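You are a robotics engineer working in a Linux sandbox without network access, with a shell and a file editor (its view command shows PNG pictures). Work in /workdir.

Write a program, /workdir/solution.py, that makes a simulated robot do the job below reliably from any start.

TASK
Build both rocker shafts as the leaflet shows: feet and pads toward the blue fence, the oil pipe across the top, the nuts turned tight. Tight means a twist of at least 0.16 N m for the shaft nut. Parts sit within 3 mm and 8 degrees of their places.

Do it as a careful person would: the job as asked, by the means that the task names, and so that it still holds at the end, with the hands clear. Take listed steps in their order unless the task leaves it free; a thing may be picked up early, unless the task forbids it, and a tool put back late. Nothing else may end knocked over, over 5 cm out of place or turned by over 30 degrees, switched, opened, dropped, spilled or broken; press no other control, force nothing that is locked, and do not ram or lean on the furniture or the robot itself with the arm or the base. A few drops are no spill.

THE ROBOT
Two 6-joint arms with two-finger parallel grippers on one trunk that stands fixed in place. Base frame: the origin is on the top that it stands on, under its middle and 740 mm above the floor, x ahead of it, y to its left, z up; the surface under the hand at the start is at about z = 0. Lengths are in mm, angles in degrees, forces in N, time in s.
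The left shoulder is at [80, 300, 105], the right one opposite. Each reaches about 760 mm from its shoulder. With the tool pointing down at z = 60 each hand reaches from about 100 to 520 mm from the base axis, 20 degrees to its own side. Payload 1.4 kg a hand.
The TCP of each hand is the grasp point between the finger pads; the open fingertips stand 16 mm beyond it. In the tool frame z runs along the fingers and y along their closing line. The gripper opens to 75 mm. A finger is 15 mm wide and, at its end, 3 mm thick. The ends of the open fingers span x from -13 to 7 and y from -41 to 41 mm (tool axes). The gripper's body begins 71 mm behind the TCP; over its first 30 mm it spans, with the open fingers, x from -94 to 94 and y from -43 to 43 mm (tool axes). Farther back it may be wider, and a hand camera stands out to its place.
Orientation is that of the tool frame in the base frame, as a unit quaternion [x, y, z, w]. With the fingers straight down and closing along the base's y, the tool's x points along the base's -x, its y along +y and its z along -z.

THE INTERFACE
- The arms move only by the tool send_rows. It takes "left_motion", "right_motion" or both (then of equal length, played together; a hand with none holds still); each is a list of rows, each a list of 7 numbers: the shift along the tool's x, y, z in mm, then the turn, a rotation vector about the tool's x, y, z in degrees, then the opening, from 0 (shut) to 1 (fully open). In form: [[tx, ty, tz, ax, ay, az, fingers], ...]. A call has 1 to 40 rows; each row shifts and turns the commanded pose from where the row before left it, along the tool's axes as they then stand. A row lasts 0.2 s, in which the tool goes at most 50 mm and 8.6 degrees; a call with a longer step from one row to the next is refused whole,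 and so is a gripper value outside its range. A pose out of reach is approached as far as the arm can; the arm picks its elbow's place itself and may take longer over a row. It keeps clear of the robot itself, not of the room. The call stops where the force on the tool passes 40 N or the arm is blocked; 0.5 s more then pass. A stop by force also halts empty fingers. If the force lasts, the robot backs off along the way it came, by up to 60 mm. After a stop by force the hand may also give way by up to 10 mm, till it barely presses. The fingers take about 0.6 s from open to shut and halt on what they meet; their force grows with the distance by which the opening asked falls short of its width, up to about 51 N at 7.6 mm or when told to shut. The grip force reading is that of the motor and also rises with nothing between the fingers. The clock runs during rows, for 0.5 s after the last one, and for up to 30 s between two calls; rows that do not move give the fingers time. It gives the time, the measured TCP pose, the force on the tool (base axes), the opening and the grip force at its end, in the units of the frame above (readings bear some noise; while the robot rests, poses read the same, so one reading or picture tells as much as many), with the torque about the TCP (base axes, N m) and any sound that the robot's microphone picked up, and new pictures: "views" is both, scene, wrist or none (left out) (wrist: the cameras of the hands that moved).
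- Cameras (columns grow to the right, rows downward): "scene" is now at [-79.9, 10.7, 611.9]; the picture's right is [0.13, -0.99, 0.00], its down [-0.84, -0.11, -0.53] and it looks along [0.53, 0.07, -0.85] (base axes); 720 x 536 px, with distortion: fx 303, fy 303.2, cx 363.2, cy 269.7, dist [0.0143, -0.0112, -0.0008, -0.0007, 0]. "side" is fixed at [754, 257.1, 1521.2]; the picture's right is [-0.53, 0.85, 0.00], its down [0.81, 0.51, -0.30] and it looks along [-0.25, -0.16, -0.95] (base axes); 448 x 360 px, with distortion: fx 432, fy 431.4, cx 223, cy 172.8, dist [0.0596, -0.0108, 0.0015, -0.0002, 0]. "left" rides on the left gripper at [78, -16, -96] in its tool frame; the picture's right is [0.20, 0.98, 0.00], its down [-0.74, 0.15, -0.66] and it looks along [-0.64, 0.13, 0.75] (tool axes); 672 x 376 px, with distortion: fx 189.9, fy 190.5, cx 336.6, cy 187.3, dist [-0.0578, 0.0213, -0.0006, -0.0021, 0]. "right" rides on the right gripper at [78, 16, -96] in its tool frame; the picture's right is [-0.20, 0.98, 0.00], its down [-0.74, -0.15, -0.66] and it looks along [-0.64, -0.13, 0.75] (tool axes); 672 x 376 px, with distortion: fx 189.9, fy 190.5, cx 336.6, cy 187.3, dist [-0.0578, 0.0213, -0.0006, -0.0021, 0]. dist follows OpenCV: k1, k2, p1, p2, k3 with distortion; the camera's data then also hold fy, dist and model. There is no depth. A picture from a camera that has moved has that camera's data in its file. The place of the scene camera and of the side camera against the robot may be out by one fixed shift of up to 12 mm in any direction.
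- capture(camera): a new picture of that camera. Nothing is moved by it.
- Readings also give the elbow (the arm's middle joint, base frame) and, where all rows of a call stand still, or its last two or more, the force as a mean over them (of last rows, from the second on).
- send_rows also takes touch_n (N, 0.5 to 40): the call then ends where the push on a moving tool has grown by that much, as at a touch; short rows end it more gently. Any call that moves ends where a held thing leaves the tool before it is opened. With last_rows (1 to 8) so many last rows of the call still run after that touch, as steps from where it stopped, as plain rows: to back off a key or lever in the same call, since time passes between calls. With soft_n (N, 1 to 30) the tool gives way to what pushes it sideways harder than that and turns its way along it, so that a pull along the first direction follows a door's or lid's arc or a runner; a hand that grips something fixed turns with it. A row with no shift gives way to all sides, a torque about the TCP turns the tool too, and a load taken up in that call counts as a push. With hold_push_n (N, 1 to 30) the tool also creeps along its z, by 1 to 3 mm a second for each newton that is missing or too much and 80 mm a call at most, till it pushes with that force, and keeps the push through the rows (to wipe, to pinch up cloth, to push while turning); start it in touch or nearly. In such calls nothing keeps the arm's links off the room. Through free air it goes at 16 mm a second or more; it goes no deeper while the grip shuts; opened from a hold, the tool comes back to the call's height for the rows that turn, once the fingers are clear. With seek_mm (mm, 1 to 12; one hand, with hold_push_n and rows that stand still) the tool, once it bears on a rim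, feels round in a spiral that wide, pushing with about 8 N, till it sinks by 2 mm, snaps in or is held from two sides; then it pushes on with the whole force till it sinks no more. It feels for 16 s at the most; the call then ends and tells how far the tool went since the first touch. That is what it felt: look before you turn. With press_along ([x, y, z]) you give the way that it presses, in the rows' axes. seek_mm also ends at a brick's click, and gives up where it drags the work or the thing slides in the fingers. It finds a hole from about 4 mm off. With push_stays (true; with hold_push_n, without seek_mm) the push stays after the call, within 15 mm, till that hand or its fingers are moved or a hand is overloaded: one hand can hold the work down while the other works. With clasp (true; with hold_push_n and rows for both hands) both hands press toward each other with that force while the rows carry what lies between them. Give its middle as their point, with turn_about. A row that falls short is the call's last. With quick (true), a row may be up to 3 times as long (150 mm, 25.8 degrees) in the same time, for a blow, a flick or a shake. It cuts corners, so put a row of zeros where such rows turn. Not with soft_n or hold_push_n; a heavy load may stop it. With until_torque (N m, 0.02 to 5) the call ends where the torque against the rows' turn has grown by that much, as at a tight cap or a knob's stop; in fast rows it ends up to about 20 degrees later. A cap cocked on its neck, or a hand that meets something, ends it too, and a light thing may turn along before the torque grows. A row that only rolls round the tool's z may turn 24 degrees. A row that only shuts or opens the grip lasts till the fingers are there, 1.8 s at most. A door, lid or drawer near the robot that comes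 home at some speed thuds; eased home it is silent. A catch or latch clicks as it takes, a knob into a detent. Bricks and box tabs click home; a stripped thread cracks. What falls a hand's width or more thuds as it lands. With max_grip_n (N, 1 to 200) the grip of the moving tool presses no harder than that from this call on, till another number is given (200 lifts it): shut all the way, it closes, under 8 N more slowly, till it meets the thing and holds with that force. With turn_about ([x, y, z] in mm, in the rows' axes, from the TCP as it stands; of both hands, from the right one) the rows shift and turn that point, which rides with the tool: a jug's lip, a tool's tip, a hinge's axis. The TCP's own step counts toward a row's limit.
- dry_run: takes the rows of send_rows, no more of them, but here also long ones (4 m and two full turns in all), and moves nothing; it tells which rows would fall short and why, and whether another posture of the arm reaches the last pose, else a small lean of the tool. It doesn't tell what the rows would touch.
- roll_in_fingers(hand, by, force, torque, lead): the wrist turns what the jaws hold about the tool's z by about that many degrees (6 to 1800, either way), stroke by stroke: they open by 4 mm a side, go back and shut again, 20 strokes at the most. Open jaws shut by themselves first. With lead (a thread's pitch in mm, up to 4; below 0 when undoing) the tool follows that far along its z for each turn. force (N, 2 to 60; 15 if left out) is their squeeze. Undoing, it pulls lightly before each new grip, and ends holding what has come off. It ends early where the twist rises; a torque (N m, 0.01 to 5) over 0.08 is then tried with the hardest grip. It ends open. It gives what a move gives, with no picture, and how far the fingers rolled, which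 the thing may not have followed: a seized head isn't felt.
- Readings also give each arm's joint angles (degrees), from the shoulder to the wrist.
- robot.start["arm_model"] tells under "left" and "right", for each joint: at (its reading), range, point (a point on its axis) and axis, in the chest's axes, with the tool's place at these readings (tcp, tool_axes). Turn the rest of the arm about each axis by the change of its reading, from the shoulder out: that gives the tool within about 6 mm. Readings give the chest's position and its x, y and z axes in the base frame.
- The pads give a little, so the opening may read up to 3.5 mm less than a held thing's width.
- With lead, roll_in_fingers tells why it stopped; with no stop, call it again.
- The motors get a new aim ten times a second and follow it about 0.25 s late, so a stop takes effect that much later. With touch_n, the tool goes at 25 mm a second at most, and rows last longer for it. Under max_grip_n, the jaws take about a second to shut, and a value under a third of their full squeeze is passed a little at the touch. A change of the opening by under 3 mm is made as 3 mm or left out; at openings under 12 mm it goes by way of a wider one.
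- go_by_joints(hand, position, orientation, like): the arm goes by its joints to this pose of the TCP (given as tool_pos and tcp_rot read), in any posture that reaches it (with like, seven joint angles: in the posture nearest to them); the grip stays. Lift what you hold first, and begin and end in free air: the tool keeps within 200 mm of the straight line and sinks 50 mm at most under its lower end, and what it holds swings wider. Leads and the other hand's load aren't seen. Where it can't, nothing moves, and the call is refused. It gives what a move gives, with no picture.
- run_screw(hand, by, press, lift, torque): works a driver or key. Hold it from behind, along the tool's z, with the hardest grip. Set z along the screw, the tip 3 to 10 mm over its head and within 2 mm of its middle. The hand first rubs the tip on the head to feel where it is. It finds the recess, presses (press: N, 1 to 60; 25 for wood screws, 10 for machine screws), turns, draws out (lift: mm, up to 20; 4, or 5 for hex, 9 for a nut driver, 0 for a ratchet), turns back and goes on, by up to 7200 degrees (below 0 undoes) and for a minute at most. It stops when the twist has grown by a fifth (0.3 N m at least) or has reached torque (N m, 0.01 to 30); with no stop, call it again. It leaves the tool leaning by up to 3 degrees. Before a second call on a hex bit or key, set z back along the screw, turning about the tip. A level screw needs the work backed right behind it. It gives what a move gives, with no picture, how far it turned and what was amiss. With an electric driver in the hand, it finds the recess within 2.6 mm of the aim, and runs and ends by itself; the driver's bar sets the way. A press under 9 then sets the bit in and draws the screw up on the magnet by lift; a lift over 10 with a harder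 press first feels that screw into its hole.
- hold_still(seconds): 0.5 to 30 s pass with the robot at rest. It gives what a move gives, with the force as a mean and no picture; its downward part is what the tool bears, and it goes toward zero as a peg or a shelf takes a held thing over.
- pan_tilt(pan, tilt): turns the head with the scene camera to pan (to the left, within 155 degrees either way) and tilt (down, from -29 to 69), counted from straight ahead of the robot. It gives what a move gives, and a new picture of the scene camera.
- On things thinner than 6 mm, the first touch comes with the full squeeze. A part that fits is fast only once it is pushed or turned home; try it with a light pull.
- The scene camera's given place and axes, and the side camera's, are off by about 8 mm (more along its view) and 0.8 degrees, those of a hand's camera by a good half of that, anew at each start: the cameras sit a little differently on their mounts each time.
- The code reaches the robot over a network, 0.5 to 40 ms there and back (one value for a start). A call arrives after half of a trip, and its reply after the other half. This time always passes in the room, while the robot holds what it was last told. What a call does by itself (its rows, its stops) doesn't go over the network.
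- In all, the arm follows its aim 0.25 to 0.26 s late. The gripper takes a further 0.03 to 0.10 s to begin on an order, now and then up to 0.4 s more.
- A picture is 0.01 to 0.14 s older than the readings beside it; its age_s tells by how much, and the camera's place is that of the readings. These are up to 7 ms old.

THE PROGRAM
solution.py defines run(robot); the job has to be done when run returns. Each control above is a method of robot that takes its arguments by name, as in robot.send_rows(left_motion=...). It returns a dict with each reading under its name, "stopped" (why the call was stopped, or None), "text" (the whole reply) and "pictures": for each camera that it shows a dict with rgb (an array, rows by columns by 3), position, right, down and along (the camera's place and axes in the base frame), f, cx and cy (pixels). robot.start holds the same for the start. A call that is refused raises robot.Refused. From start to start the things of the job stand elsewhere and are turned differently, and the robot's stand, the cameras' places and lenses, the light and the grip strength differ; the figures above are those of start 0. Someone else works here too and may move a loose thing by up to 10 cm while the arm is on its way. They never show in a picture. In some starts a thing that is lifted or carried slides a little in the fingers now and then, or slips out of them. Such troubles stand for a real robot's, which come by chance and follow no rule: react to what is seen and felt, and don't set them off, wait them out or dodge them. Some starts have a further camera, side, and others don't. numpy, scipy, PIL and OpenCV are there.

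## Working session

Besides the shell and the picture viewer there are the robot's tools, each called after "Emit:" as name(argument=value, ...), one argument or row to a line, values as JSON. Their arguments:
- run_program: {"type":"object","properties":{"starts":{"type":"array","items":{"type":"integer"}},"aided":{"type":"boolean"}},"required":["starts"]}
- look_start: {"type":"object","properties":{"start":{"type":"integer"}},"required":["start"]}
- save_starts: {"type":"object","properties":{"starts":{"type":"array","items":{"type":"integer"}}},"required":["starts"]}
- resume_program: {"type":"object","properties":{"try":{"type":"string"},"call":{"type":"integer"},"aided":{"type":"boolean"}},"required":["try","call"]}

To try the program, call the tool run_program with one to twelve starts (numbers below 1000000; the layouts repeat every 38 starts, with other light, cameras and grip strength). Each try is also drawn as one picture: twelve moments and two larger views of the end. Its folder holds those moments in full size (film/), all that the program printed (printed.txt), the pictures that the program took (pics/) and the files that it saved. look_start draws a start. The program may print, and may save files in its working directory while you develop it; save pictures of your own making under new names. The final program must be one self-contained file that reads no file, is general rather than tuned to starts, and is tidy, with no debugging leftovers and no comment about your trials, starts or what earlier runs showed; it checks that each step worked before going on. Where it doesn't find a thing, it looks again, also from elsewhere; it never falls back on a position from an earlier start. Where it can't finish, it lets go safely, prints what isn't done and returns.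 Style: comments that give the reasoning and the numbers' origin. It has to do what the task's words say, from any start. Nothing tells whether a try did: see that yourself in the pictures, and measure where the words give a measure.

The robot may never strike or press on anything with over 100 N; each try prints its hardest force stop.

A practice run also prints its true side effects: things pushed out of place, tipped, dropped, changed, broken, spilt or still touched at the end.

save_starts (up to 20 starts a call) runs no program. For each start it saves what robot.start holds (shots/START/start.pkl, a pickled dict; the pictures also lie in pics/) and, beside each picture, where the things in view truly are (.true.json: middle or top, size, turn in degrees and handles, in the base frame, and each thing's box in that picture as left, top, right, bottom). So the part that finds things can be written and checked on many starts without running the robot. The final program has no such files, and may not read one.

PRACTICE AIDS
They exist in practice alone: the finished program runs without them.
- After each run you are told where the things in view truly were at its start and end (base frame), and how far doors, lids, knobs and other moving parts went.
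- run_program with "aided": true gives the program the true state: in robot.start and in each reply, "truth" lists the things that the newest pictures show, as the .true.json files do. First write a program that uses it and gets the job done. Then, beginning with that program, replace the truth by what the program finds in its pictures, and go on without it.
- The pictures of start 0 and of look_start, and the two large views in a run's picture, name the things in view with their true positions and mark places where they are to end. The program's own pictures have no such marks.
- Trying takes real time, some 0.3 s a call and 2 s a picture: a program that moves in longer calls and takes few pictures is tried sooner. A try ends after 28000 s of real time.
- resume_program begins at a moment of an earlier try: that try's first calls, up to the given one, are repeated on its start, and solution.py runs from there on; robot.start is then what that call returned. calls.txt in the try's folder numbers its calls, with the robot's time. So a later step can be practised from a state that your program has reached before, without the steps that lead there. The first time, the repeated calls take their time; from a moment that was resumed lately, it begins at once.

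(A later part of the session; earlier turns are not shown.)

Emit:
run_program(
  starts=[173,176,177,178,180,182,183,184,185,186,187,188],
)

```text
start 173: the program ran to its end; ended at 1914 s after 913 calls; force stops 0; side effects: none; picture: runs/035_start173/film.png
truly, at the start (base frame, mm): shaft pedestal middle [422.0, -403.0, 11.0], turned 142.0 degrees; thrust washer middle [450.0, -127.0, 14.0], turned -90.0 degrees; inlet rocker middle [147.0, 183.0, 8.0], turned 174.0 degrees; spacer sleeve middle [640.0, -234.0, 12.0], turned -44.0 degrees; inlet rocker middle [278.0, 194.0, 8.0], turned -154.0 degrees; thrust washer middle [450.0, -189.0, 14.0], turned -90.0 degrees; shaft pedestal middle [194.0, -36.0, 11.0], turned 130.0 degrees; shaft pedestal middle [272.0, -248.0, 11.0], turned 157.0 degrees; thrust washer middle [450.0, -251.0, 14.0], turned -90.0 degrees; exhaust rocker middle [324.0, 445.0, 8.0], turned 20.0 degrees; spacer sleeve middle [519.0, -283.0, 12.0], turned -64.0 degrees; exhaust rocker middle [280.0, 317.0, 8.0], turned 123.0 degrees; thrust washer middle [450.0, -313.0, 14.0], turned -90.0 degrees; shaft pedestal middle [524.0, -71.0, 11.0], turned 113.0 degrees; oil pipe middle [461.0, 157.0, 12.0], turned -71.0 degrees; shaft nut middle [501.0, 11.0, 8.0], turned 36.0 degrees
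truly, at the end (base frame, mm): shaft pedestal middle [366.0, 115.0, 137.0], turned -87.0 degrees; thrust washer middle [360.0, 115.0, 64.0], turned -60.0 degrees; inlet rocker middle [361.0, 123.0, 114.0], turned -88.0 degrees; spacer sleeve middle [360.0, -15.0, 94.0], turned -44.0 degrees; inlet rocker middle [362.0, 123.0, 74.0], turned -92.0 degrees; thrust washer middle [360.0, 115.0, 124.0], turned -43.0 degrees; shaft pedestal middle [366.0, 115.0, 51.0], turned -90.0 degrees; shaft pedestal middle [366.0, -15.0, 51.0], turned -90.0 degrees; thrust washer middle [360.0, -15.0, 64.0], turned -75.0 degrees; exhaust rocker middle [361.0, -11.0, 74.0], turned -90.0 degrees; spacer sleeve middle [360.0, 115.0, 94.0], turned -32.0 degrees; exhaust rocker middle [361.0, -10.0, 114.0], turned -89.0 degrees; thrust washer middle [360.0, -15.0, 124.0], turned 45.0 degrees; shaft pedestal middle [366.0, -15.0, 137.0], turned -91.0 degrees; oil pipe middle [359.0, 50.0, 161.0], turned 90.0 degrees; shaft nut middle [360.0, -15.0, 166.0], turned -15.0 degrees
A nut is tight, at 0.38 N m.
A nut is tight, at 0.37 N m.

start 176: the program ran to its end; ended at 2104 s after 1015 calls; force stops 0; side effects: none; picture: runs/035_start176/film.png
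truly, at the start (base frame, mm): shaft pedestal middle [209.0, 5.0, 11.0], turned 21.0 degrees; thrust washer middle [450.0, -27.0, 14.0], turned -90.0 degrees; inlet rocker middle [536.0, 239.0, 8.0], turned 121.0 degrees; spacer sleeve middle [361.0, -225.0, 12.0], turned 42.0 degrees; inlet rocker middle [554.0, 96.0, 8.0], turned 18.0 degrees; thrust washer middle [450.0, -89.0, 14.0], turned -90.0 degrees; shaft pedestal middle [646.0, -12.0, 11.0], turned -107.0 degrees; shaft pedestal middle [165.0, -166.0, 11.0], turned 106.0 degrees; thrust washer middle [450.0, -151.0, 14.0], turned -90.0 degrees; exhaust rocker middle [154.0, 512.0, 8.0], turned -90.0 degrees; spacer sleeve middle [168.0, -98.0, 12.0], turned -30.0 degrees; exhaust rocker middle [353.0, 556.0, 8.0], turned -150.0 degrees; thrust washer middle [450.0, -213.0, 14.0], turned -90.0 degrees; shaft pedestal middle [531.0, -51.0, 11.0], turned 110.0 degrees; oil pipe middle [226.0, 283.0, 12.0], turned 86.0 degrees; shaft nut middle [217.0, 470.0, 8.0], turned 166.0 degrees
truly, at the end (base frame, mm): shaft pedestal middle [366.0, 85.0, 51.0], turned -90.0 degrees; thrust washer middle [360.0, 215.0, 64.0], turned -120.0 degrees; inlet rocker middle [361.0, 223.0, 114.0], turned -90.0 degrees; spacer sleeve middle [360.0, 215.0, 94.0], turned 41.0 degrees; inlet rocker middle [361.0, 223.0, 74.0], turned -86.0 degrees; thrust washer middle [360.0, 85.0, 64.0], turned -105.0 degrees; shaft pedestal middle [366.0, 85.0, 137.0], turned -90.0 degrees; shaft pedestal middle [366.0, 215.0, 51.0], turned -89.0 degrees; thrust washer middle [360.0, 215.0, 124.0], turned -76.0 degrees; exhaust rocker middle [361.0, 89.0, 74.0], turned -90.0 degrees; spacer sleeve middle [360.0, 85.0, 94.0], turned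 -76.0 degrees; exhaust rocker middle [361.0, 90.0, 114.0], turned -89.0 degrees; thrust washer middle [360.0, 85.0, 124.0], turned -46.0 degrees; shaft pedestal middle [366.0, 215.0, 137.0], turned -91.0 degrees; oil pipe middle [359.0, 150.0, 161.0], turned 90.0 degrees; shaft nut middle [360.0, 85.0, 166.0], turned 43.0 degrees
Trying again, as the sleeve has slid in the fingers.
A nut is tight, at 0.34 N m.
A nut is tight, at 0.46 N m.

start 177: the program ran to its end; ended at 2111 s after 1030 calls; force stops 0; side effects: none; picture: runs/035_start177/film.png
truly, at the start (base frame, mm): shaft pedestal middle [511.0, -14.0, 11.0], turned 149.0 degrees; thrust washer middle [450.0, -127.0, 14.0], turned -90.0 degrees; inlet rocker middle [129.0, 123.0, 8.0], turned -177.0 degrees; spacer sleeve middle [374.0, -166.0, 12.0], turned 127.0 degrees; inlet rocker middle [441.0, 269.0, 8.0], turned -74.0 degrees; thrust washer middle [450.0, -189.0, 14.0], turned -90.0 degrees; shaft pedestal middle [71.0, -83.0, 11.0], turned 81.0 degrees; shaft pedestal middle [534.0, -380.0, 11.0], turned 44.0 degrees; thrust washer middle [450.0, -251.0, 14.0], turned -90.0 degrees; exhaust rocker middle [330.0, 321.0, 8.0], turned 113.0 degrees; spacer sleeve middle [603.0, -56.0, 12.0], turned -31.0 degrees; exhaust rocker middle [195.0, 283.0, 8.0], turned 96.0 degrees; thrust washer middle [450.0, -313.0, 14.0], turned -90.0 degrees; shaft pedestal middle [353.0, -343.0, 11.0], turned -66.0 degrees; oil pipe middle [180.0, -60.0, 12.0], turned -135.0 degrees; shaft nut middle [257.0, 103.0, 8.0], turned 141.0 degrees
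truly, at the end (base frame, mm): shaft pedestal middle [366.0, 115.0, 137.0], turned -91.0 degrees; thrust washer middle [360.0, -15.0, 64.0], turned -94.0 degrees; inlet rocker middle [361.0, 124.0, 114.0], turned -90.0 degrees; spacer sleeve middle [360.0, 115.0, 94.0], turned 139.0 degrees; inlet rocker middle [361.0, 123.0, 74.0], turned -90.0 degrees; thrust washer middle [360.0, 115.0, 64.0], turned -44.0 degrees; shaft pedestal middle [366.0, 115.0, 51.0], turned -91.0 degrees; shaft pedestal middle [366.0, -15.0, 137.0], turned -91.0 degrees; thrust washer middle [360.0, 115.0, 124.0], turned -45.0 degrees; exhaust rocker middle [361.0, -11.0, 74.0], turned -91.0 degrees; spacer sleeve middle [360.0, -15.0, 94.0], turned -46.0 degrees; exhaust rocker middle [361.0, -10.0, 114.0], turned -89.0 degrees; thrust washer middle [360.0, -15.0, 124.0], turned -45.0 degrees; shaft pedestal middle [366.0, -15.0, 51.0], turned -91.0 degrees; oil pipe middle [359.0, 50.0, 161.0], turned -90.0 degrees; shaft nut middle [360.0, 115.0, 166.0], turned 163.0 degrees
Trying again, as the exhaust rocker didn't go over the stud.
A nut is tight, at 0.42 N m.
A nut is tight, at 0.48 N m.

start 178: the program ran to its end; ended at 2559 s after 1108 calls; force stops 0; side effects: none; picture: runs/035_start178/film.png
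truly, at the start (base frame, mm): shaft pedestal middle [322.0, -247.0, 11.0], turned 34.0 degrees; thrust washer middle [400.0, -77.0, 14.0], turned -90.0 degrees; inlet rocker middle [161.0, 398.0, 8.0], turned -26.0 degrees; spacer sleeve middle [219.0, -1.0, 12.0], turned -148.0 degrees; inlet rocker middle [301.0, 348.0, 8.0], turned -106.0 degrees; thrust washer middle [400.0, -139.0, 14.0], turned -90.0 degrees; shaft pedestal middle [437.0, 49.0, 11.0], turned 168.0 degrees; shaft pedestal middle [477.0, -60.0, 11.0], turned -73.0 degrees; thrust washer middle [400.0, -201.0, 14.0], turned -90.0 degrees; exhaust rocker middle [256.0, 505.0, 8.0], turned 3.0 degrees; spacer sleeve middle [134.0, -225.0, 12.0], turned 42.0 degrees; exhaust rocker middle [411.0, 311.0, 8.0], turned 140.0 degrees; thrust washer middle [400.0, -263.0, 14.0], turned -90.0 degrees; shaft pedestal middle [165.0, -100.0, 11.0], turned -23.0 degrees; oil pipe middle [153.0, 178.0, 12.0], turned -171.0 degrees; shaft nut middle [236.0, 272.0, 8.0], turned 177.0 degrees
truly, at the end (base frame, mm): shaft pedestal middle [316.0, 35.0, 137.0], turned -89.0 degrees; thrust washer middle [310.0, 165.0, 64.0], turned -90.0 degrees; inlet rocker middle [311.0, 174.0, 114.0], turned -89.0 degrees; spacer sleeve middle [310.0, 35.0, 94.0], turned 10.0 degrees; inlet rocker middle [311.0, 173.0, 74.0], turned -90.0 degrees; thrust washer middle [310.0, 35.0, 64.0], turned -105.0 degrees; shaft pedestal middle [316.0, 165.0, 51.0], turned -90.0 degrees; shaft pedestal middle [316.0, 35.0, 51.0], turned -89.0 degrees; thrust washer middle [310.0, 35.0, 124.0], turned -45.0 degrees; exhaust rocker middle [311.0, 39.0, 74.0], turned -89.0 degrees; spacer sleeve middle [310.0, 165.0, 94.0], turned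 -23.0 degrees; exhaust rocker middle [311.0, 39.0, 114.0], turned -92.0 degrees; thrust washer middle [310.0, 165.0, 124.0], turned -59.0 degrees; shaft pedestal middle [316.0, 165.0, 137.0], turned -92.0 degrees; oil pipe middle [310.0, 100.0, 161.0], turned 89.0 degrees; shaft nut middle [310.0, 35.0, 166.0], turned 105.0 degrees
Trying again, as the left arm was stopped: stopped in row 9 (left hand): the held thing left the tool; the commanded pose is now the measured one.
Trying again, as the left arm was stopped: stopped in row 6 (left hand): the held thing left the tool; the commanded pose is now the measured one.
Trying again, as no sleeve is in sight.
Trying again, as the pedestal isn't where it was.
Trying again, as the right arm was stopped: stopped in row 9 (right hand): the held thing left the tool; the commanded pose is now the measured one.
A nut is tight, at 0.40 N m.
A nut is tight, at 0.39 N m.

start 180: the program ran to its end; ended at 2125 s after 1017 calls; force stops 0; side effects: none; picture: runs/035_start180/film.png
truly, at the start (base frame, mm): shaft pedestal middle [443.0, -400.0, 11.0], turned -111.0 degrees; thrust washer middle [450.0, -77.0, 14.0], turned -90.0 degrees; inlet rocker middle [90.0, 139.0, 8.0], turned 114.0 degrees; spacer sleeve middle [517.0, -126.0, 12.0], turned -101.0 degrees; inlet rocker middle [397.0, 354.0, 8.0], turned 56.0 degrees; thrust washer middle [450.0, -139.0, 14.0], turned -90.0 degrees; shaft pedestal middle [671.0, -209.0, 11.0], turned 95.0 degrees; shaft pedestal middle [265.0, -10.0, 11.0], turned 143.0 degrees; thrust washer middle [450.0, -201.0, 14.0], turned -90.0 degrees; exhaust rocker middle [222.0, 311.0, 8.0], turned 175.0 degrees; spacer sleeve middle [118.0, -95.0, 12.0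], turned 3.0 degrees; exhaust rocker middle [254.0, 542.0, 8.0], turned 56.0 degrees; thrust washer middle [450.0, -263.0, 14.0], turned -90.0 degrees; shaft pedestal middle [272.0, -186.0, 11.0], turned -26.0 degrees; oil pipe middle [277.0, -99.0, 12.0], turned 18.0 degrees; shaft nut middle [179.0, 240.0, 8.0], turned -60.0 degrees
truly, at the end (base frame, mm): shaft pedestal middle [366.0, 35.0, 51.0], turned -89.0 degrees; thrust washer middle [360.0, 165.0, 64.0], turned -166.0 degrees; inlet rocker middle [361.0, 174.0, 114.0], turned -90.0 degrees; spacer sleeve middle [360.0, 165.0, 94.0], turned -132.0 degrees; inlet rocker middle [361.0, 173.0, 74.0], turned -90.0 degrees; thrust washer middle [360.0, 165.0, 124.0], turned -150.0 degrees; shaft pedestal middle [366.0, 165.0, 137.0], turned -89.0 degrees; shaft pedestal middle [366.0, 165.0, 51.0], turned -91.0 degrees; thrust washer middle [360.0, 35.0, 124.0], turned -50.0 degrees; exhaust rocker middle [361.0, 39.0, 114.0], turned -92.0 degrees; spacer sleeve middle [360.0, 35.0, 94.0], turned 158.0 degrees; exhaust rocker middle [361.0, 39.0, 74.0], turned -89.0 degrees; thrust washer middle [360.0, 35.0, 64.0], turned -75.0 degrees; shaft pedestal middle [366.0, 35.0, 137.0], turned -92.0 degrees; oil pipe middle [359.0, 101.0, 161.0], turned 90.0 degrees; shaft nut middle [360.0, 35.0, 166.0], turned -139.0 degrees
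Trying again, as the right arm was stopped: stopped in row 6 (right hand): the held thing left the tool; the commanded pose is now the measured one.
A nut is tight, at 0.43 N m.
A nut is tight, at 0.51 N m.

start 182: the program ran to its end; ended at 1817 s after 895 calls; force stops 0; side effects: none; picture: runs/035_start182/film.png
truly, at the start (base frame, mm): shaft pedestal middle [348.0, -284.0, 11.0], turned -132.0 degrees; thrust washer middle [450.0, -227.0, 14.0], turned -90.0 degrees; inlet rocker middle [158.0, 148.0, 8.0], turned -131.0 degrees; spacer sleeve middle [209.0, -113.0, 12.0], turned -173.0 degrees; inlet rocker middle [213.0, 5.0, 8.0], turned -6.0 degrees; thrust washer middle [450.0, -289.0, 14.0], turned -90.0 degrees; shaft pedestal middle [504.0, 14.0, 11.0], turned -91.0 degrees; shaft pedestal middle [281.0, -526.0, 11.0], turned -114.0 degrees; thrust washer middle [450.0, -351.0, 14.0], turned -90.0 degrees; exhaust rocker middle [310.0, 312.0, 8.0], turned 148.0 degrees; spacer sleeve middle [578.0, -357.0, 12.0], turned 61.0 degrees; exhaust rocker middle [324.0, 153.0, 8.0], turned -154.0 degrees; thrust washer middle [450.0, -413.0, 14.0], turned -90.0 degrees; shaft pedestal middle [242.0, -427.0, 11.0], turned 55.0 degrees; oil pipe middle [205.0, -233.0, 12.0], turned 60.0 degrees; shaft nut middle [477.0, 209.0, 8.0], turned -139.0 degrees
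truly, at the end (base frame, mm): shaft pedestal middle [366.0, -115.0, 51.0], turned -90.0 degrees; thrust washer middle [360.0, 15.0, 124.0], turned -61.0 degrees; inlet rocker middle [361.0, 23.0, 114.0], turned -92.0 degrees; spacer sleeve middle [360.0, -115.0, 94.0], turned -129.0 degrees; inlet rocker middle [361.0, 23.0, 74.0], turned -90.0 degrees; thrust washer middle [360.0, 15.0, 64.0], turned -76.0 degrees; shaft pedestal middle [366.0, -115.0, 137.0], turned -88.0 degrees; shaft pedestal middle [366.0, 15.0, 51.0], turned -90.0 degrees; thrust washer middle [360.0, -115.0, 64.0], turned -77.0 degrees; exhaust rocker middle [361.0, -111.0, 114.0], turned -92.0 degrees; spacer sleeve middle [360.0, 15.0, 94.0], turned 75.0 degrees; exhaust rocker middle [361.0, -111.0, 74.0], turned -91.0 degrees; thrust washer middle [360.0, -115.0, 124.0], turned -45.0 degrees; shaft pedestal middle [366.0, 15.0, 137.0], turned -89.0 degrees; oil pipe middle [359.0, -49.0, 161.0], turned 90.0 degrees; shaft nut middle [360.0, 15.0, 166.0], turned 161.0 degrees
A nut is tight, at 0.44 N m.
A nut is tight, at 0.41 N m.

start 183: the program ran to its end; ended at 1947 s after 912 calls; force stops 0; side effects: none; picture: runs/035_start183/film.png
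truly, at the start (base frame, mm): shaft pedestal middle [268.0, -115.0, 11.0], turned 18.0 degrees; thrust washer middle [450.0, -27.0, 14.0], turned -90.0 degrees; inlet rocker middle [142.0, 424.0, 8.0], turned 38.0 degrees; spacer sleeve middle [581.0, -171.0, 12.0], turned 110.0 degrees; inlet rocker middle [352.0, 431.0, 8.0], turned -112.0 degrees; thrust washer middle [450.0, -89.0, 14.0], turned -90.0 degrees; shaft pedestal middle [258.0, 153.0, 11.0], turned -89.0 degrees; shaft pedestal middle [162.0, 97.0, 11.0], turned 14.0 degrees; thrust washer middle [450.0, -151.0, 14.0], turned -90.0 degrees; exhaust rocker middle [195.0, 581.0, 8.0], turned 46.0 degrees; spacer sleeve middle [350.0, -103.0, 12.0], turned -128.0 degrees; exhaust rocker middle [192.0, 303.0, 8.0], turned 110.0 degrees; thrust washer middle [450.0, -213.0, 14.0], turned -90.0 degrees; shaft pedestal middle [351.0, -28.0, 11.0], turned -7.0 degrees; oil pipe middle [566.0, 188.0, 12.0], turned 168.0 degrees; shaft nut middle [350.0, 539.0, 8.0], turned -146.0 degrees
truly, at the end (base frame, mm): shaft pedestal middle [366.0, 85.0, 51.0], turned -89.0 degrees; thrust washer middle [360.0, 215.0, 64.0], turned -105.0 degrees; inlet rocker middle [361.0, 223.0, 114.0], turned -89.0 degrees; spacer sleeve middle [360.0, 85.0, 94.0], turned 96.0 degrees; inlet rocker middle [361.0, 223.0, 74.0], turned -90.0 degrees; thrust washer middle [360.0, 85.0, 64.0], turned -118.0 degrees; shaft pedestal middle [366.0, 215.0, 51.0], turned -89.0 degrees; shaft pedestal middle [366.0, 215.0, 137.0], turned -91.0 degrees; thrust washer middle [360.0, 215.0, 124.0], turned -89.0 degrees; exhaust rocker middle [361.0, 89.0, 74.0], turned -90.0 degrees; spacer sleeve middle [360.0, 215.0, 94.0], turned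 -143.0 degrees; exhaust rocker middle [361.0, 90.0, 114.0], turned -90.0 degrees; thrust washer middle [360.0, 85.0, 124.0], turned -44.0 degrees; shaft pedestal middle [366.0, 85.0, 137.0], turned -90.0 degrees; oil pipe middle [360.0, 150.0, 161.0], turned 90.0 degrees; shaft nut middle [360.0, 215.0, 166.0], turned -136.0 degrees
Trying again, as the inlet rocker isn't where it was.
A nut is tight, at 0.35 N m.
A nut is tight, at 0.37 N m.

start 184: the program ran to its end; ended at 1891 s after 910 calls; force stops 0; side effects: none; picture: runs/035_start184/film.png
truly, at the start (base frame, mm): shaft pedestal middle [310.0, -222.0, 11.0], turned -81.0 degrees; thrust washer middle [450.0, -127.0, 14.0], turned -90.0 degrees; inlet rocker middle [242.0, 488.0, 8.0], turned -85.0 degrees; spacer sleeve middle [163.0, -140.0, 12.0], turned 92.0 degrees; inlet rocker middle [457.0, 361.0, 8.0], turned -125.0 degrees; thrust washer middle [450.0, -189.0, 14.0], turned -90.0 degrees; shaft pedestal middle [153.0, 7.0, 11.0], turned -141.0 degrees; shaft pedestal middle [485.0, -41.0, 11.0], turned -168.0 degrees; thrust washer middle [450.0, -251.0, 14.0], turned -90.0 degrees; exhaust rocker middle [282.0, 319.0, 8.0], turned 142.0 degrees; spacer sleeve middle [347.0, -290.0, 12.0], turned 164.0 degrees; exhaust rocker middle [261.0, 201.0, 8.0], turned -124.0 degrees; thrust washer middle [450.0, -313.0, 14.0], turned -90.0 degrees; shaft pedestal middle [203.0, -340.0, 11.0], turned -40.0 degrees; oil pipe middle [269.0, 36.0, 12.0], turned -86.0 degrees; shaft nut middle [554.0, 53.0, 8.0], turned -134.0 degrees
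truly, at the end (base frame, mm): shaft pedestal middle [366.0, -15.0, 51.0], turned -91.0 degrees; thrust washer middle [360.0, -15.0, 64.0], turned -149.0 degrees; inlet rocker middle [361.0, 123.0, 74.0], turned -90.0 degrees; spacer sleeve middle [360.0, 115.0, 94.0], turned -133.0 degrees; inlet rocker middle [361.0, 123.0, 114.0], turned -90.0 degrees; thrust washer middle [360.0, 115.0, 64.0], turned -60.0 degrees; shaft pedestal middle [366.0, 115.0, 51.0], turned -89.0 degrees; shaft pedestal middle [366.0, 115.0, 137.0], turned -90.0 degrees; thrust washer middle [360.0, -15.0, 124.0], turned 30.0 degrees; exhaust rocker middle [361.0, -10.0, 114.0], turned -89.0 degrees; spacer sleeve middle [360.0, -15.0, 94.0], turned 90.0 degrees; exhaust rocker middle [361.0, -10.0, 74.0], turned -92.0 degrees; thrust washer middle [360.0, 115.0, 124.0], turned -119.0 degrees; shaft pedestal middle [366.0, -15.0, 137.0], turned -92.0 degrees; oil pipe middle [359.0, 50.0, 161.0], turned -90.0 degrees; shaft nut middle [360.0, -15.0, 166.0], turned -139.0 degrees
Trying again, as the sleeve isn't where it was.
A nut is tight, at 0.42 N m.
A nut is tight, at 0.50 N m.

start 185: the program ran to its end; ended at 1839 s after 892 calls; force stops 0; side effects: none; picture: runs/035_start185/film.png
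truly, at the start (base frame, mm): shaft pedestal middle [369.0, -276.0, 11.0], turned -168.0 degrees; thrust washer middle [450.0, -177.0, 14.0], turned -90.0 degrees; inlet rocker middle [335.0, 239.0, 8.0], turned -128.0 degrees; spacer sleeve middle [281.0, -115.0, 12.0], turned 99.0 degrees; inlet rocker middle [460.0, 194.0, 8.0], turned -9.0 degrees; thrust washer middle [450.0, -239.0, 14.0], turned -90.0 degrees; shaft pedestal middle [560.0, -151.0, 11.0], turned 144.0 degrees; shaft pedestal middle [217.0, -205.0, 11.0], turned 1.0 degrees; thrust washer middle [450.0, -301.0, 14.0], turned -90.0 degrees; exhaust rocker middle [216.0, 365.0, 8.0], turned -129.0 degrees; spacer sleeve middle [321.0, -206.0, 12.0], turned 80.0 degrees; exhaust rocker middle [387.0, 367.0, 8.0], turned -39.0 degrees; thrust washer middle [450.0, -363.0, 14.0], turned -90.0 degrees; shaft pedestal middle [533.0, -282.0, 11.0], turned -7.0 degrees; oil pipe middle [182.0, 30.0, 12.0], turned -93.0 degrees; shaft nut middle [488.0, 306.0, 8.0], turned 44.0 degrees
truly, at the end (base frame, mm): shaft pedestal middle [366.0, 65.0, 51.0], turned -89.0 degrees; thrust washer middle [360.0, 65.0, 124.0], turned -120.0 degrees; inlet rocker middle [361.0, 74.0, 114.0], turned -90.0 degrees; spacer sleeve middle [360.0, 65.0, 94.0], turned 85.0 degrees; inlet rocker middle [361.0, 73.0, 74.0], turned -89.0 degrees; thrust washer middle [360.0, -65.0, 64.0], turned -75.0 degrees; shaft pedestal middle [366.0, 65.0, 137.0], turned -91.0 degrees; shaft pedestal middle [366.0, -65.0, 137.0], turned -90.0 degrees; thrust washer middle [360.0, 65.0, 64.0], turned -59.0 degrees; exhaust rocker middle [361.0, -61.0, 114.0], turned -88.0 degrees; spacer sleeve middle [360.0, -65.0, 94.0],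 turned 120.0 degrees; exhaust rocker middle [361.0, -61.0, 74.0], turned -90.0 degrees; thrust washer middle [360.0, -65.0, 124.0], turned -45.0 degrees; shaft pedestal middle [366.0, -65.0, 51.0], turned -90.0 degrees; oil pipe middle [359.0, -1.0, 161.0], turned -90.0 degrees; shaft nut middle [360.0, 65.0, 166.0], turned -18.0 degrees
A nut is tight, at 0.42 N m.
A nut is tight, at 0.38 N m.

start 186: the program ran to its end; ended at 2603 s after 1166 calls; force stops 0; side effects: none; picture: runs/035_start186/film.png
truly, at the start (base frame, mm): shaft pedestal middle [554.0, 71.0, 11.0], turned -140.0 degrees; thrust washer middle [450.0, -127.0, 14.0], turned -90.0 degrees; inlet rocker middle [327.0, 295.0, 8.0], turned 107.0 degrees; spacer sleeve middle [343.0, -354.0, 12.0], turned 24.0 degrees; inlet rocker middle [130.0, 61.0, 8.0], turned 126.0 degrees; thrust washer middle [450.0, -189.0, 14.0], turned -90.0 degrees; shaft pedestal middle [85.0, -89.0, 11.0], turned -162.0 degrees; shaft pedestal middle [616.0, -312.0, 11.0], turned 36.0 degrees; thrust washer middle [450.0, -251.0, 14.0], turned -90.0 degrees; exhaust rocker middle [344.0, 481.0, 8.0], turned -96.0 degrees; spacer sleeve middle [395.0, -254.0, 12.0], turned 153.0 degrees; exhaust rocker middle [257.0, 133.0, 8.0], turned -150.0 degrees; thrust washer middle [450.0, -313.0, 14.0], turned -90.0 degrees; shaft pedestal middle [193.0, -273.0, 11.0], turned 87.0 degrees; oil pipe middle [252.0, -36.0, 12.0], turned 72.0 degrees; shaft nut middle [452.0, 242.0, 8.0], turned 52.0 degrees
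truly, at the end (base frame, mm): shaft pedestal middle [366.0, 115.0, 51.0], turned -89.0 degrees; thrust washer middle [360.0, -15.0, 124.0], turned -60.0 degrees; inlet rocker middle [361.0, 124.0, 114.0], turned -90.0 degrees; spacer sleeve middle [360.0, -15.0, 94.0], turned 30.0 degrees; inlet rocker middle [361.0, 123.0, 74.0], turned -90.0 degrees; thrust washer middle [360.0, 115.0, 124.0], turned -45.0 degrees; shaft pedestal middle [366.0, -15.0, 51.0], turned -89.0 degrees; shaft pedestal middle [366.0, -15.0, 137.0], turned -91.0 degrees; thrust washer middle [360.0, -15.0, 64.0], turned -74.0 degrees; exhaust rocker middle [361.0, -11.0, 74.0], turned -89.0 degrees; spacer sleeve middle [360.0, 115.0, 94.0], turned -147.0 degrees; exhaust rocker middle [361.0, -10.0, 114.0], turned -90.0 degrees; thrust washer middle [360.0, 115.0, 64.0], turned -49.0 degrees; shaft pedestal middle [366.0, 115.0, 137.0], turned -91.0 degrees; oil pipe middle [359.0, 49.0, 161.0], turned 90.0 degrees; shaft nut middle [360.0, 115.0, 166.0], turned 42.0 degrees
Trying again, as the left arm was stopped: stopped in row 9 (left hand): the held thing left the tool; the commanded pose is now the measured one.
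Trying again, as the exhaust rocker didn't go over the stud.
Trying again, as the exhaust rocker didn't go over the stud.
Trying again, as the right arm was stopped: stopped in row 7 (right hand): the held thing left the tool; the commanded pose is now the measured one.
Trying again, as the pipe isn't on its seat.
A nut is tight, at 0.50 N m.
A nut is tight, at 0.43 N m.

start 187: the program ran to its end; ended at 2046 s after 956 calls; force stops 0; side effects: none; picture: runs/035_start187/film.png
truly, at the start (base frame, mm): shaft pedestal middle [95.0, 40.0, 11.0], turned 10.0 degrees; thrust washer middle [450.0, -177.0, 14.0], turned -90.0 degrees; inlet rocker middle [503.0, 30.0, 8.0], turned 99.0 degrees; spacer sleeve middle [273.0, -157.0, 12.0], turned -169.0 degrees; inlet rocker middle [382.0, 447.0, 8.0], turned 142.0 degrees; thrust washer middle [450.0, -239.0, 14.0], turned -90.0 degrees; shaft pedestal middle [539.0, -122.0, 11.0], turned -166.0 degrees; shaft pedestal middle [373.0, -307.0, 11.0], turned -158.0 degrees; thrust washer middle [450.0, -301.0, 14.0], turned -90.0 degrees; exhaust rocker middle [436.0, 245.0, 8.0], turned 76.0 degrees; spacer sleeve middle [259.0, -254.0, 12.0], turned -66.0 degrees; exhaust rocker middle [313.0, 245.0, 8.0], turned 3.0 degrees; thrust washer middle [450.0, -363.0, 14.0], turned -90.0 degrees; shaft pedestal middle [502.0, -427.0, 11.0], turned 13.0 degrees; oil pipe middle [218.0, -19.0, 12.0], turned 16.0 degrees; shaft nut middle [192.0, 167.0, 8.0], turned 82.0 degrees
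truly, at the end (base frame, mm): shaft pedestal middle [366.0, -65.0, 51.0], turned -90.0 degrees; thrust washer middle [360.0, 65.0, 124.0], turned -135.0 degrees; inlet rocker middle [361.0, 74.0, 114.0], turned -90.0 degrees; spacer sleeve middle [360.0, 65.0, 94.0], turned -78.0 degrees; inlet rocker middle [361.0, 73.0, 74.0], turned -90.0 degrees; thrust washer middle [360.0, -65.0, 64.0], turned 180.0 degrees; shaft pedestal middle [366.0, -65.0, 137.0], turned -91.0 degrees; shaft pedestal middle [366.0, 65.0, 51.0], turned -89.0 degrees; thrust washer middle [360.0, -65.0, 124.0], turned 45.0 degrees; exhaust rocker middle [361.0, -60.0, 114.0], turned -89.0 degrees; spacer sleeve middle [360.0, -65.0, 94.0], turned -37.0 degrees; exhaust rocker middle [361.0, -61.0, 74.0], turned -91.0 degrees; thrust washer middle [360.0, 65.0, 64.0], turned -60.0 degrees; shaft pedestal middle [366.0, 65.0, 137.0], turned -90.0 degrees; oil pipe middle [359.0, -1.0, 161.0], turned 90.0 degrees; shaft nut middle [360.0, -65.0, 166.0], turned 44.0 degrees
Trying again, as the fingers missed the washer.
Trying again, as the left arm was stopped: stopped in row 7 (left hand): the held thing left the tool; the commanded pose is now the measured one.
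A nut is tight, at 0.41 N m.
A nut is tight, at 0.39 N m.
Not done: an exhaust rocker couldn't be set true.

start 188: the program ran to its end; ended at 1923 s after 945 calls; force stops 0; side effects: none; picture: runs/035_start188/film.png
truly, at the start (base frame, mm): shaft pedestal middle [192.0, -145.0, 11.0], turned 47.0 degrees; thrust washer middle [450.0, -177.0, 14.0], turned -90.0 degrees; inlet rocker middle [288.0, 241.0, 8.0], turned 156.0 degrees; spacer sleeve middle [185.0, -234.0, 12.0], turned -84.0 degrees; inlet rocker middle [449.0, 344.0, 8.0], turned 6.0 degrees; thrust washer middle [450.0, -239.0, 14.0], turned -90.0 degrees; shaft pedestal middle [373.0, -365.0, 11.0], turned -45.0 degrees; shaft pedestal middle [326.0, -190.0, 11.0], turned 66.0 degrees; thrust washer middle [450.0, -301.0, 14.0], turned -90.0 degrees; exhaust rocker middle [478.0, 129.0, 8.0], turned 112.0 degrees; spacer sleeve middle [443.0, -428.0, 12.0], turned 52.0 degrees; exhaust rocker middle [145.0, 214.0, 8.0], turned -93.0 degrees; thrust washer middle [450.0, -363.0, 14.0], turned -90.0 degrees; shaft pedestal middle [620.0, -251.0, 11.0], turned -148.0 degrees; oil pipe middle [223.0, 50.0, 12.0], turned 65.0 degrees; shaft nut middle [506.0, 22.0, 8.0], turned -162.0 degrees
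truly, at the end (base frame, mm): shaft pedestal middle [366.0, -65.0, 137.0], turned -91.0 degrees; thrust washer middle [360.0, -65.0, 124.0], turned -60.0 degrees; inlet rocker middle [361.0, 74.0, 114.0], turned -90.0 degrees; spacer sleeve middle [360.0, 65.0, 94.0], turned -23.0 degrees; inlet rocker middle [361.0, 73.0, 74.0], turned -90.0 degrees; thrust washer middle [360.0, -65.0, 64.0], turned -90.0 degrees; shaft pedestal middle [366.0, 65.0, 51.0], turned -90.0 degrees; shaft pedestal middle [366.0, 65.0, 137.0], turned -89.0 degrees; thrust washer middle [360.0, 65.0, 64.0], turned -60.0 degrees; exhaust rocker middle [361.0, -61.0, 74.0], turned -90.0 degrees; spacer sleeve middle [360.0, -65.0, 94.0], turned 67.0 degrees; exhaust rocker middle [361.0, -61.0, 114.0], turned -92.0 degrees; thrust washer middle [360.0, 65.0, 124.0], turned -44.0 degrees; shaft pedestal middle [366.0, -65.0, 51.0], turned -92.0 degrees; oil pipe middle [360.0, -1.0, 161.0], turned 90.0 degrees; shaft nut middle [360.0, -65.0, 166.0], turned -137.0 degrees
Trying again, as the inlet rocker isn't where it was.
A nut is tight, at 0.36 N m.
A nut is tight, at 0.39 N m.
```

```bash
cd /workdir/dev; for r in 177 186 187; do echo == $r; grep -n -E "TROUBLE" ../runs/035_start$r/notes.txt | cut -c1-160; done; echo; tail -32 ../runs/035_start187/notes.txt | cut -c1-170
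```

```text
== 177
196: 261 p69  TROUBLE the exhaust rocker didn't go over the stud
== 186
175: 217 p60  TROUBLE the left arm was stopped: stopped in row 9 (left hand): the held thing left the tool; the commanded pose is now the measured one
229: 309 p81  TROUBLE the exhaust rocker didn't go over the stud
253: 352 p92  TROUBLE the exhaust rocker didn't go over the stud
486: 721 p170 TROUBLE the right arm was stopped: stopped in row 7 (right hand): the held thing left the tool; the commanded pose is now the measured one
541: 795 p191 TROUBLE the pipe isn't on its seat
== 187
121: 151 p44  TROUBLE the fingers missed the washer
198: 267 p71  TROUBLE the left arm was stopped: stopped in row 7 (left hand): the held thing left the tool; the commanded pose is now the measured one

 892 p188   seated nut 162.10 [ 0.  -0.3 -0.3 -0.3] 0.50 54 colour 0.09
 896 p188   stroke 13 75.41 [0.  0.1 0.1] False 19.80
 902 p188   stroke 14 75.10 [ 0.1 -0.1  0.1] False 18.00
 908 p188   stroke 15 75.25 [0.  0.  0.1] False 18.00
 914 p188   stroke 16 75.44 [-0.   0.1  0.1] False 18.00
 917 p189   fixture [ 0.2 -0.   0.5  0.2  0.  -0. ] 0.54 112
 917 p189   seated nut 159.67 [ 0.1 -0.1  0.1  0.5] 0.61 37 colour 0.13
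 921 p189   stroke 17 75.53 [-0.1  0.1  0.1] False 18.00
 927 p189 STOP stopped in row 4 (right hand): the torque grew by the amount asked; the commanded pose is now the measured one
 928 p189   stroke 18 173.67 [0.  0.1 0.2] True 18.00
 931 p190   fixture [-1.   0.5  0.5 -0.  -0.2  0. ] 0.47 156
 931 p190   seated nut 159.14 [  0.3   0.1  -0.1 -18.3] 0.53 36 colour 0.00
 935 p190   tight 2 173.46 [0.1 0.1 0.2] 18.00
 936 p190   tight 3.50 170.94 [ 0.  -0.   0.2] 18.00
 937 p190   tight 5 167.23 [0.1 0.2 0.4] 18.00
 938 p190   tight 6.50 162.69 [-0.1  0.1  0.5] 18.00
 941 p190 SNAP 941 17 clock [2013.9]
 941 p190 lookout right 0.79 446.17
 944 p191   fixture [-0.8  1.4 -0.2 -0.1 -0.1 -0. ] 0.70 69
 944 p191   seated inlet rocker 66.00 [0.  0.4 1.  0.5] 0.56 64 colour 0.11
 944 p191 lookout right 0.74 292.78
 946 p192   fixture [ 0.2  0.   0.  -0.   0.2 -0.1] 0.66 120
 946 p192   seated exhaust rocker 66.00 [-0.1  0.1 -0.5 -1.1] 0.46 64 colour 0.00
 946 p192 lookout right 0.56 281.71
 948 p193   fixture [ 0.4  0.1  0.1  0.1  0.  -0.1] 0.65 106
 948 p193   seated exhaust rocker 66.00 [-0.   0.1 -0.3 -2.2] 0.47 54 colour 0.00
 948 p193 lookout right 0.86 286.41
 950 p194   fixture [ 1.4  0.4  0.4 -0.1  0.   0.1] 0.63 41
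 950 p194   seated inlet rocker 106.00 [-0.1 -0.5 -0.3  0.1] 0.53 61 colour 0.00
 950 p194 lookout right 0.92 269.16
 952 p195   fixture [ 0.4 -1.   1.2  0.2 -0.1 -0.1] 0.58 70
 952 p195   seated exhaust rocker 106.00 [-0.1 -0.7 -0.4  0.9] 0.51 51 colour 0.00
```

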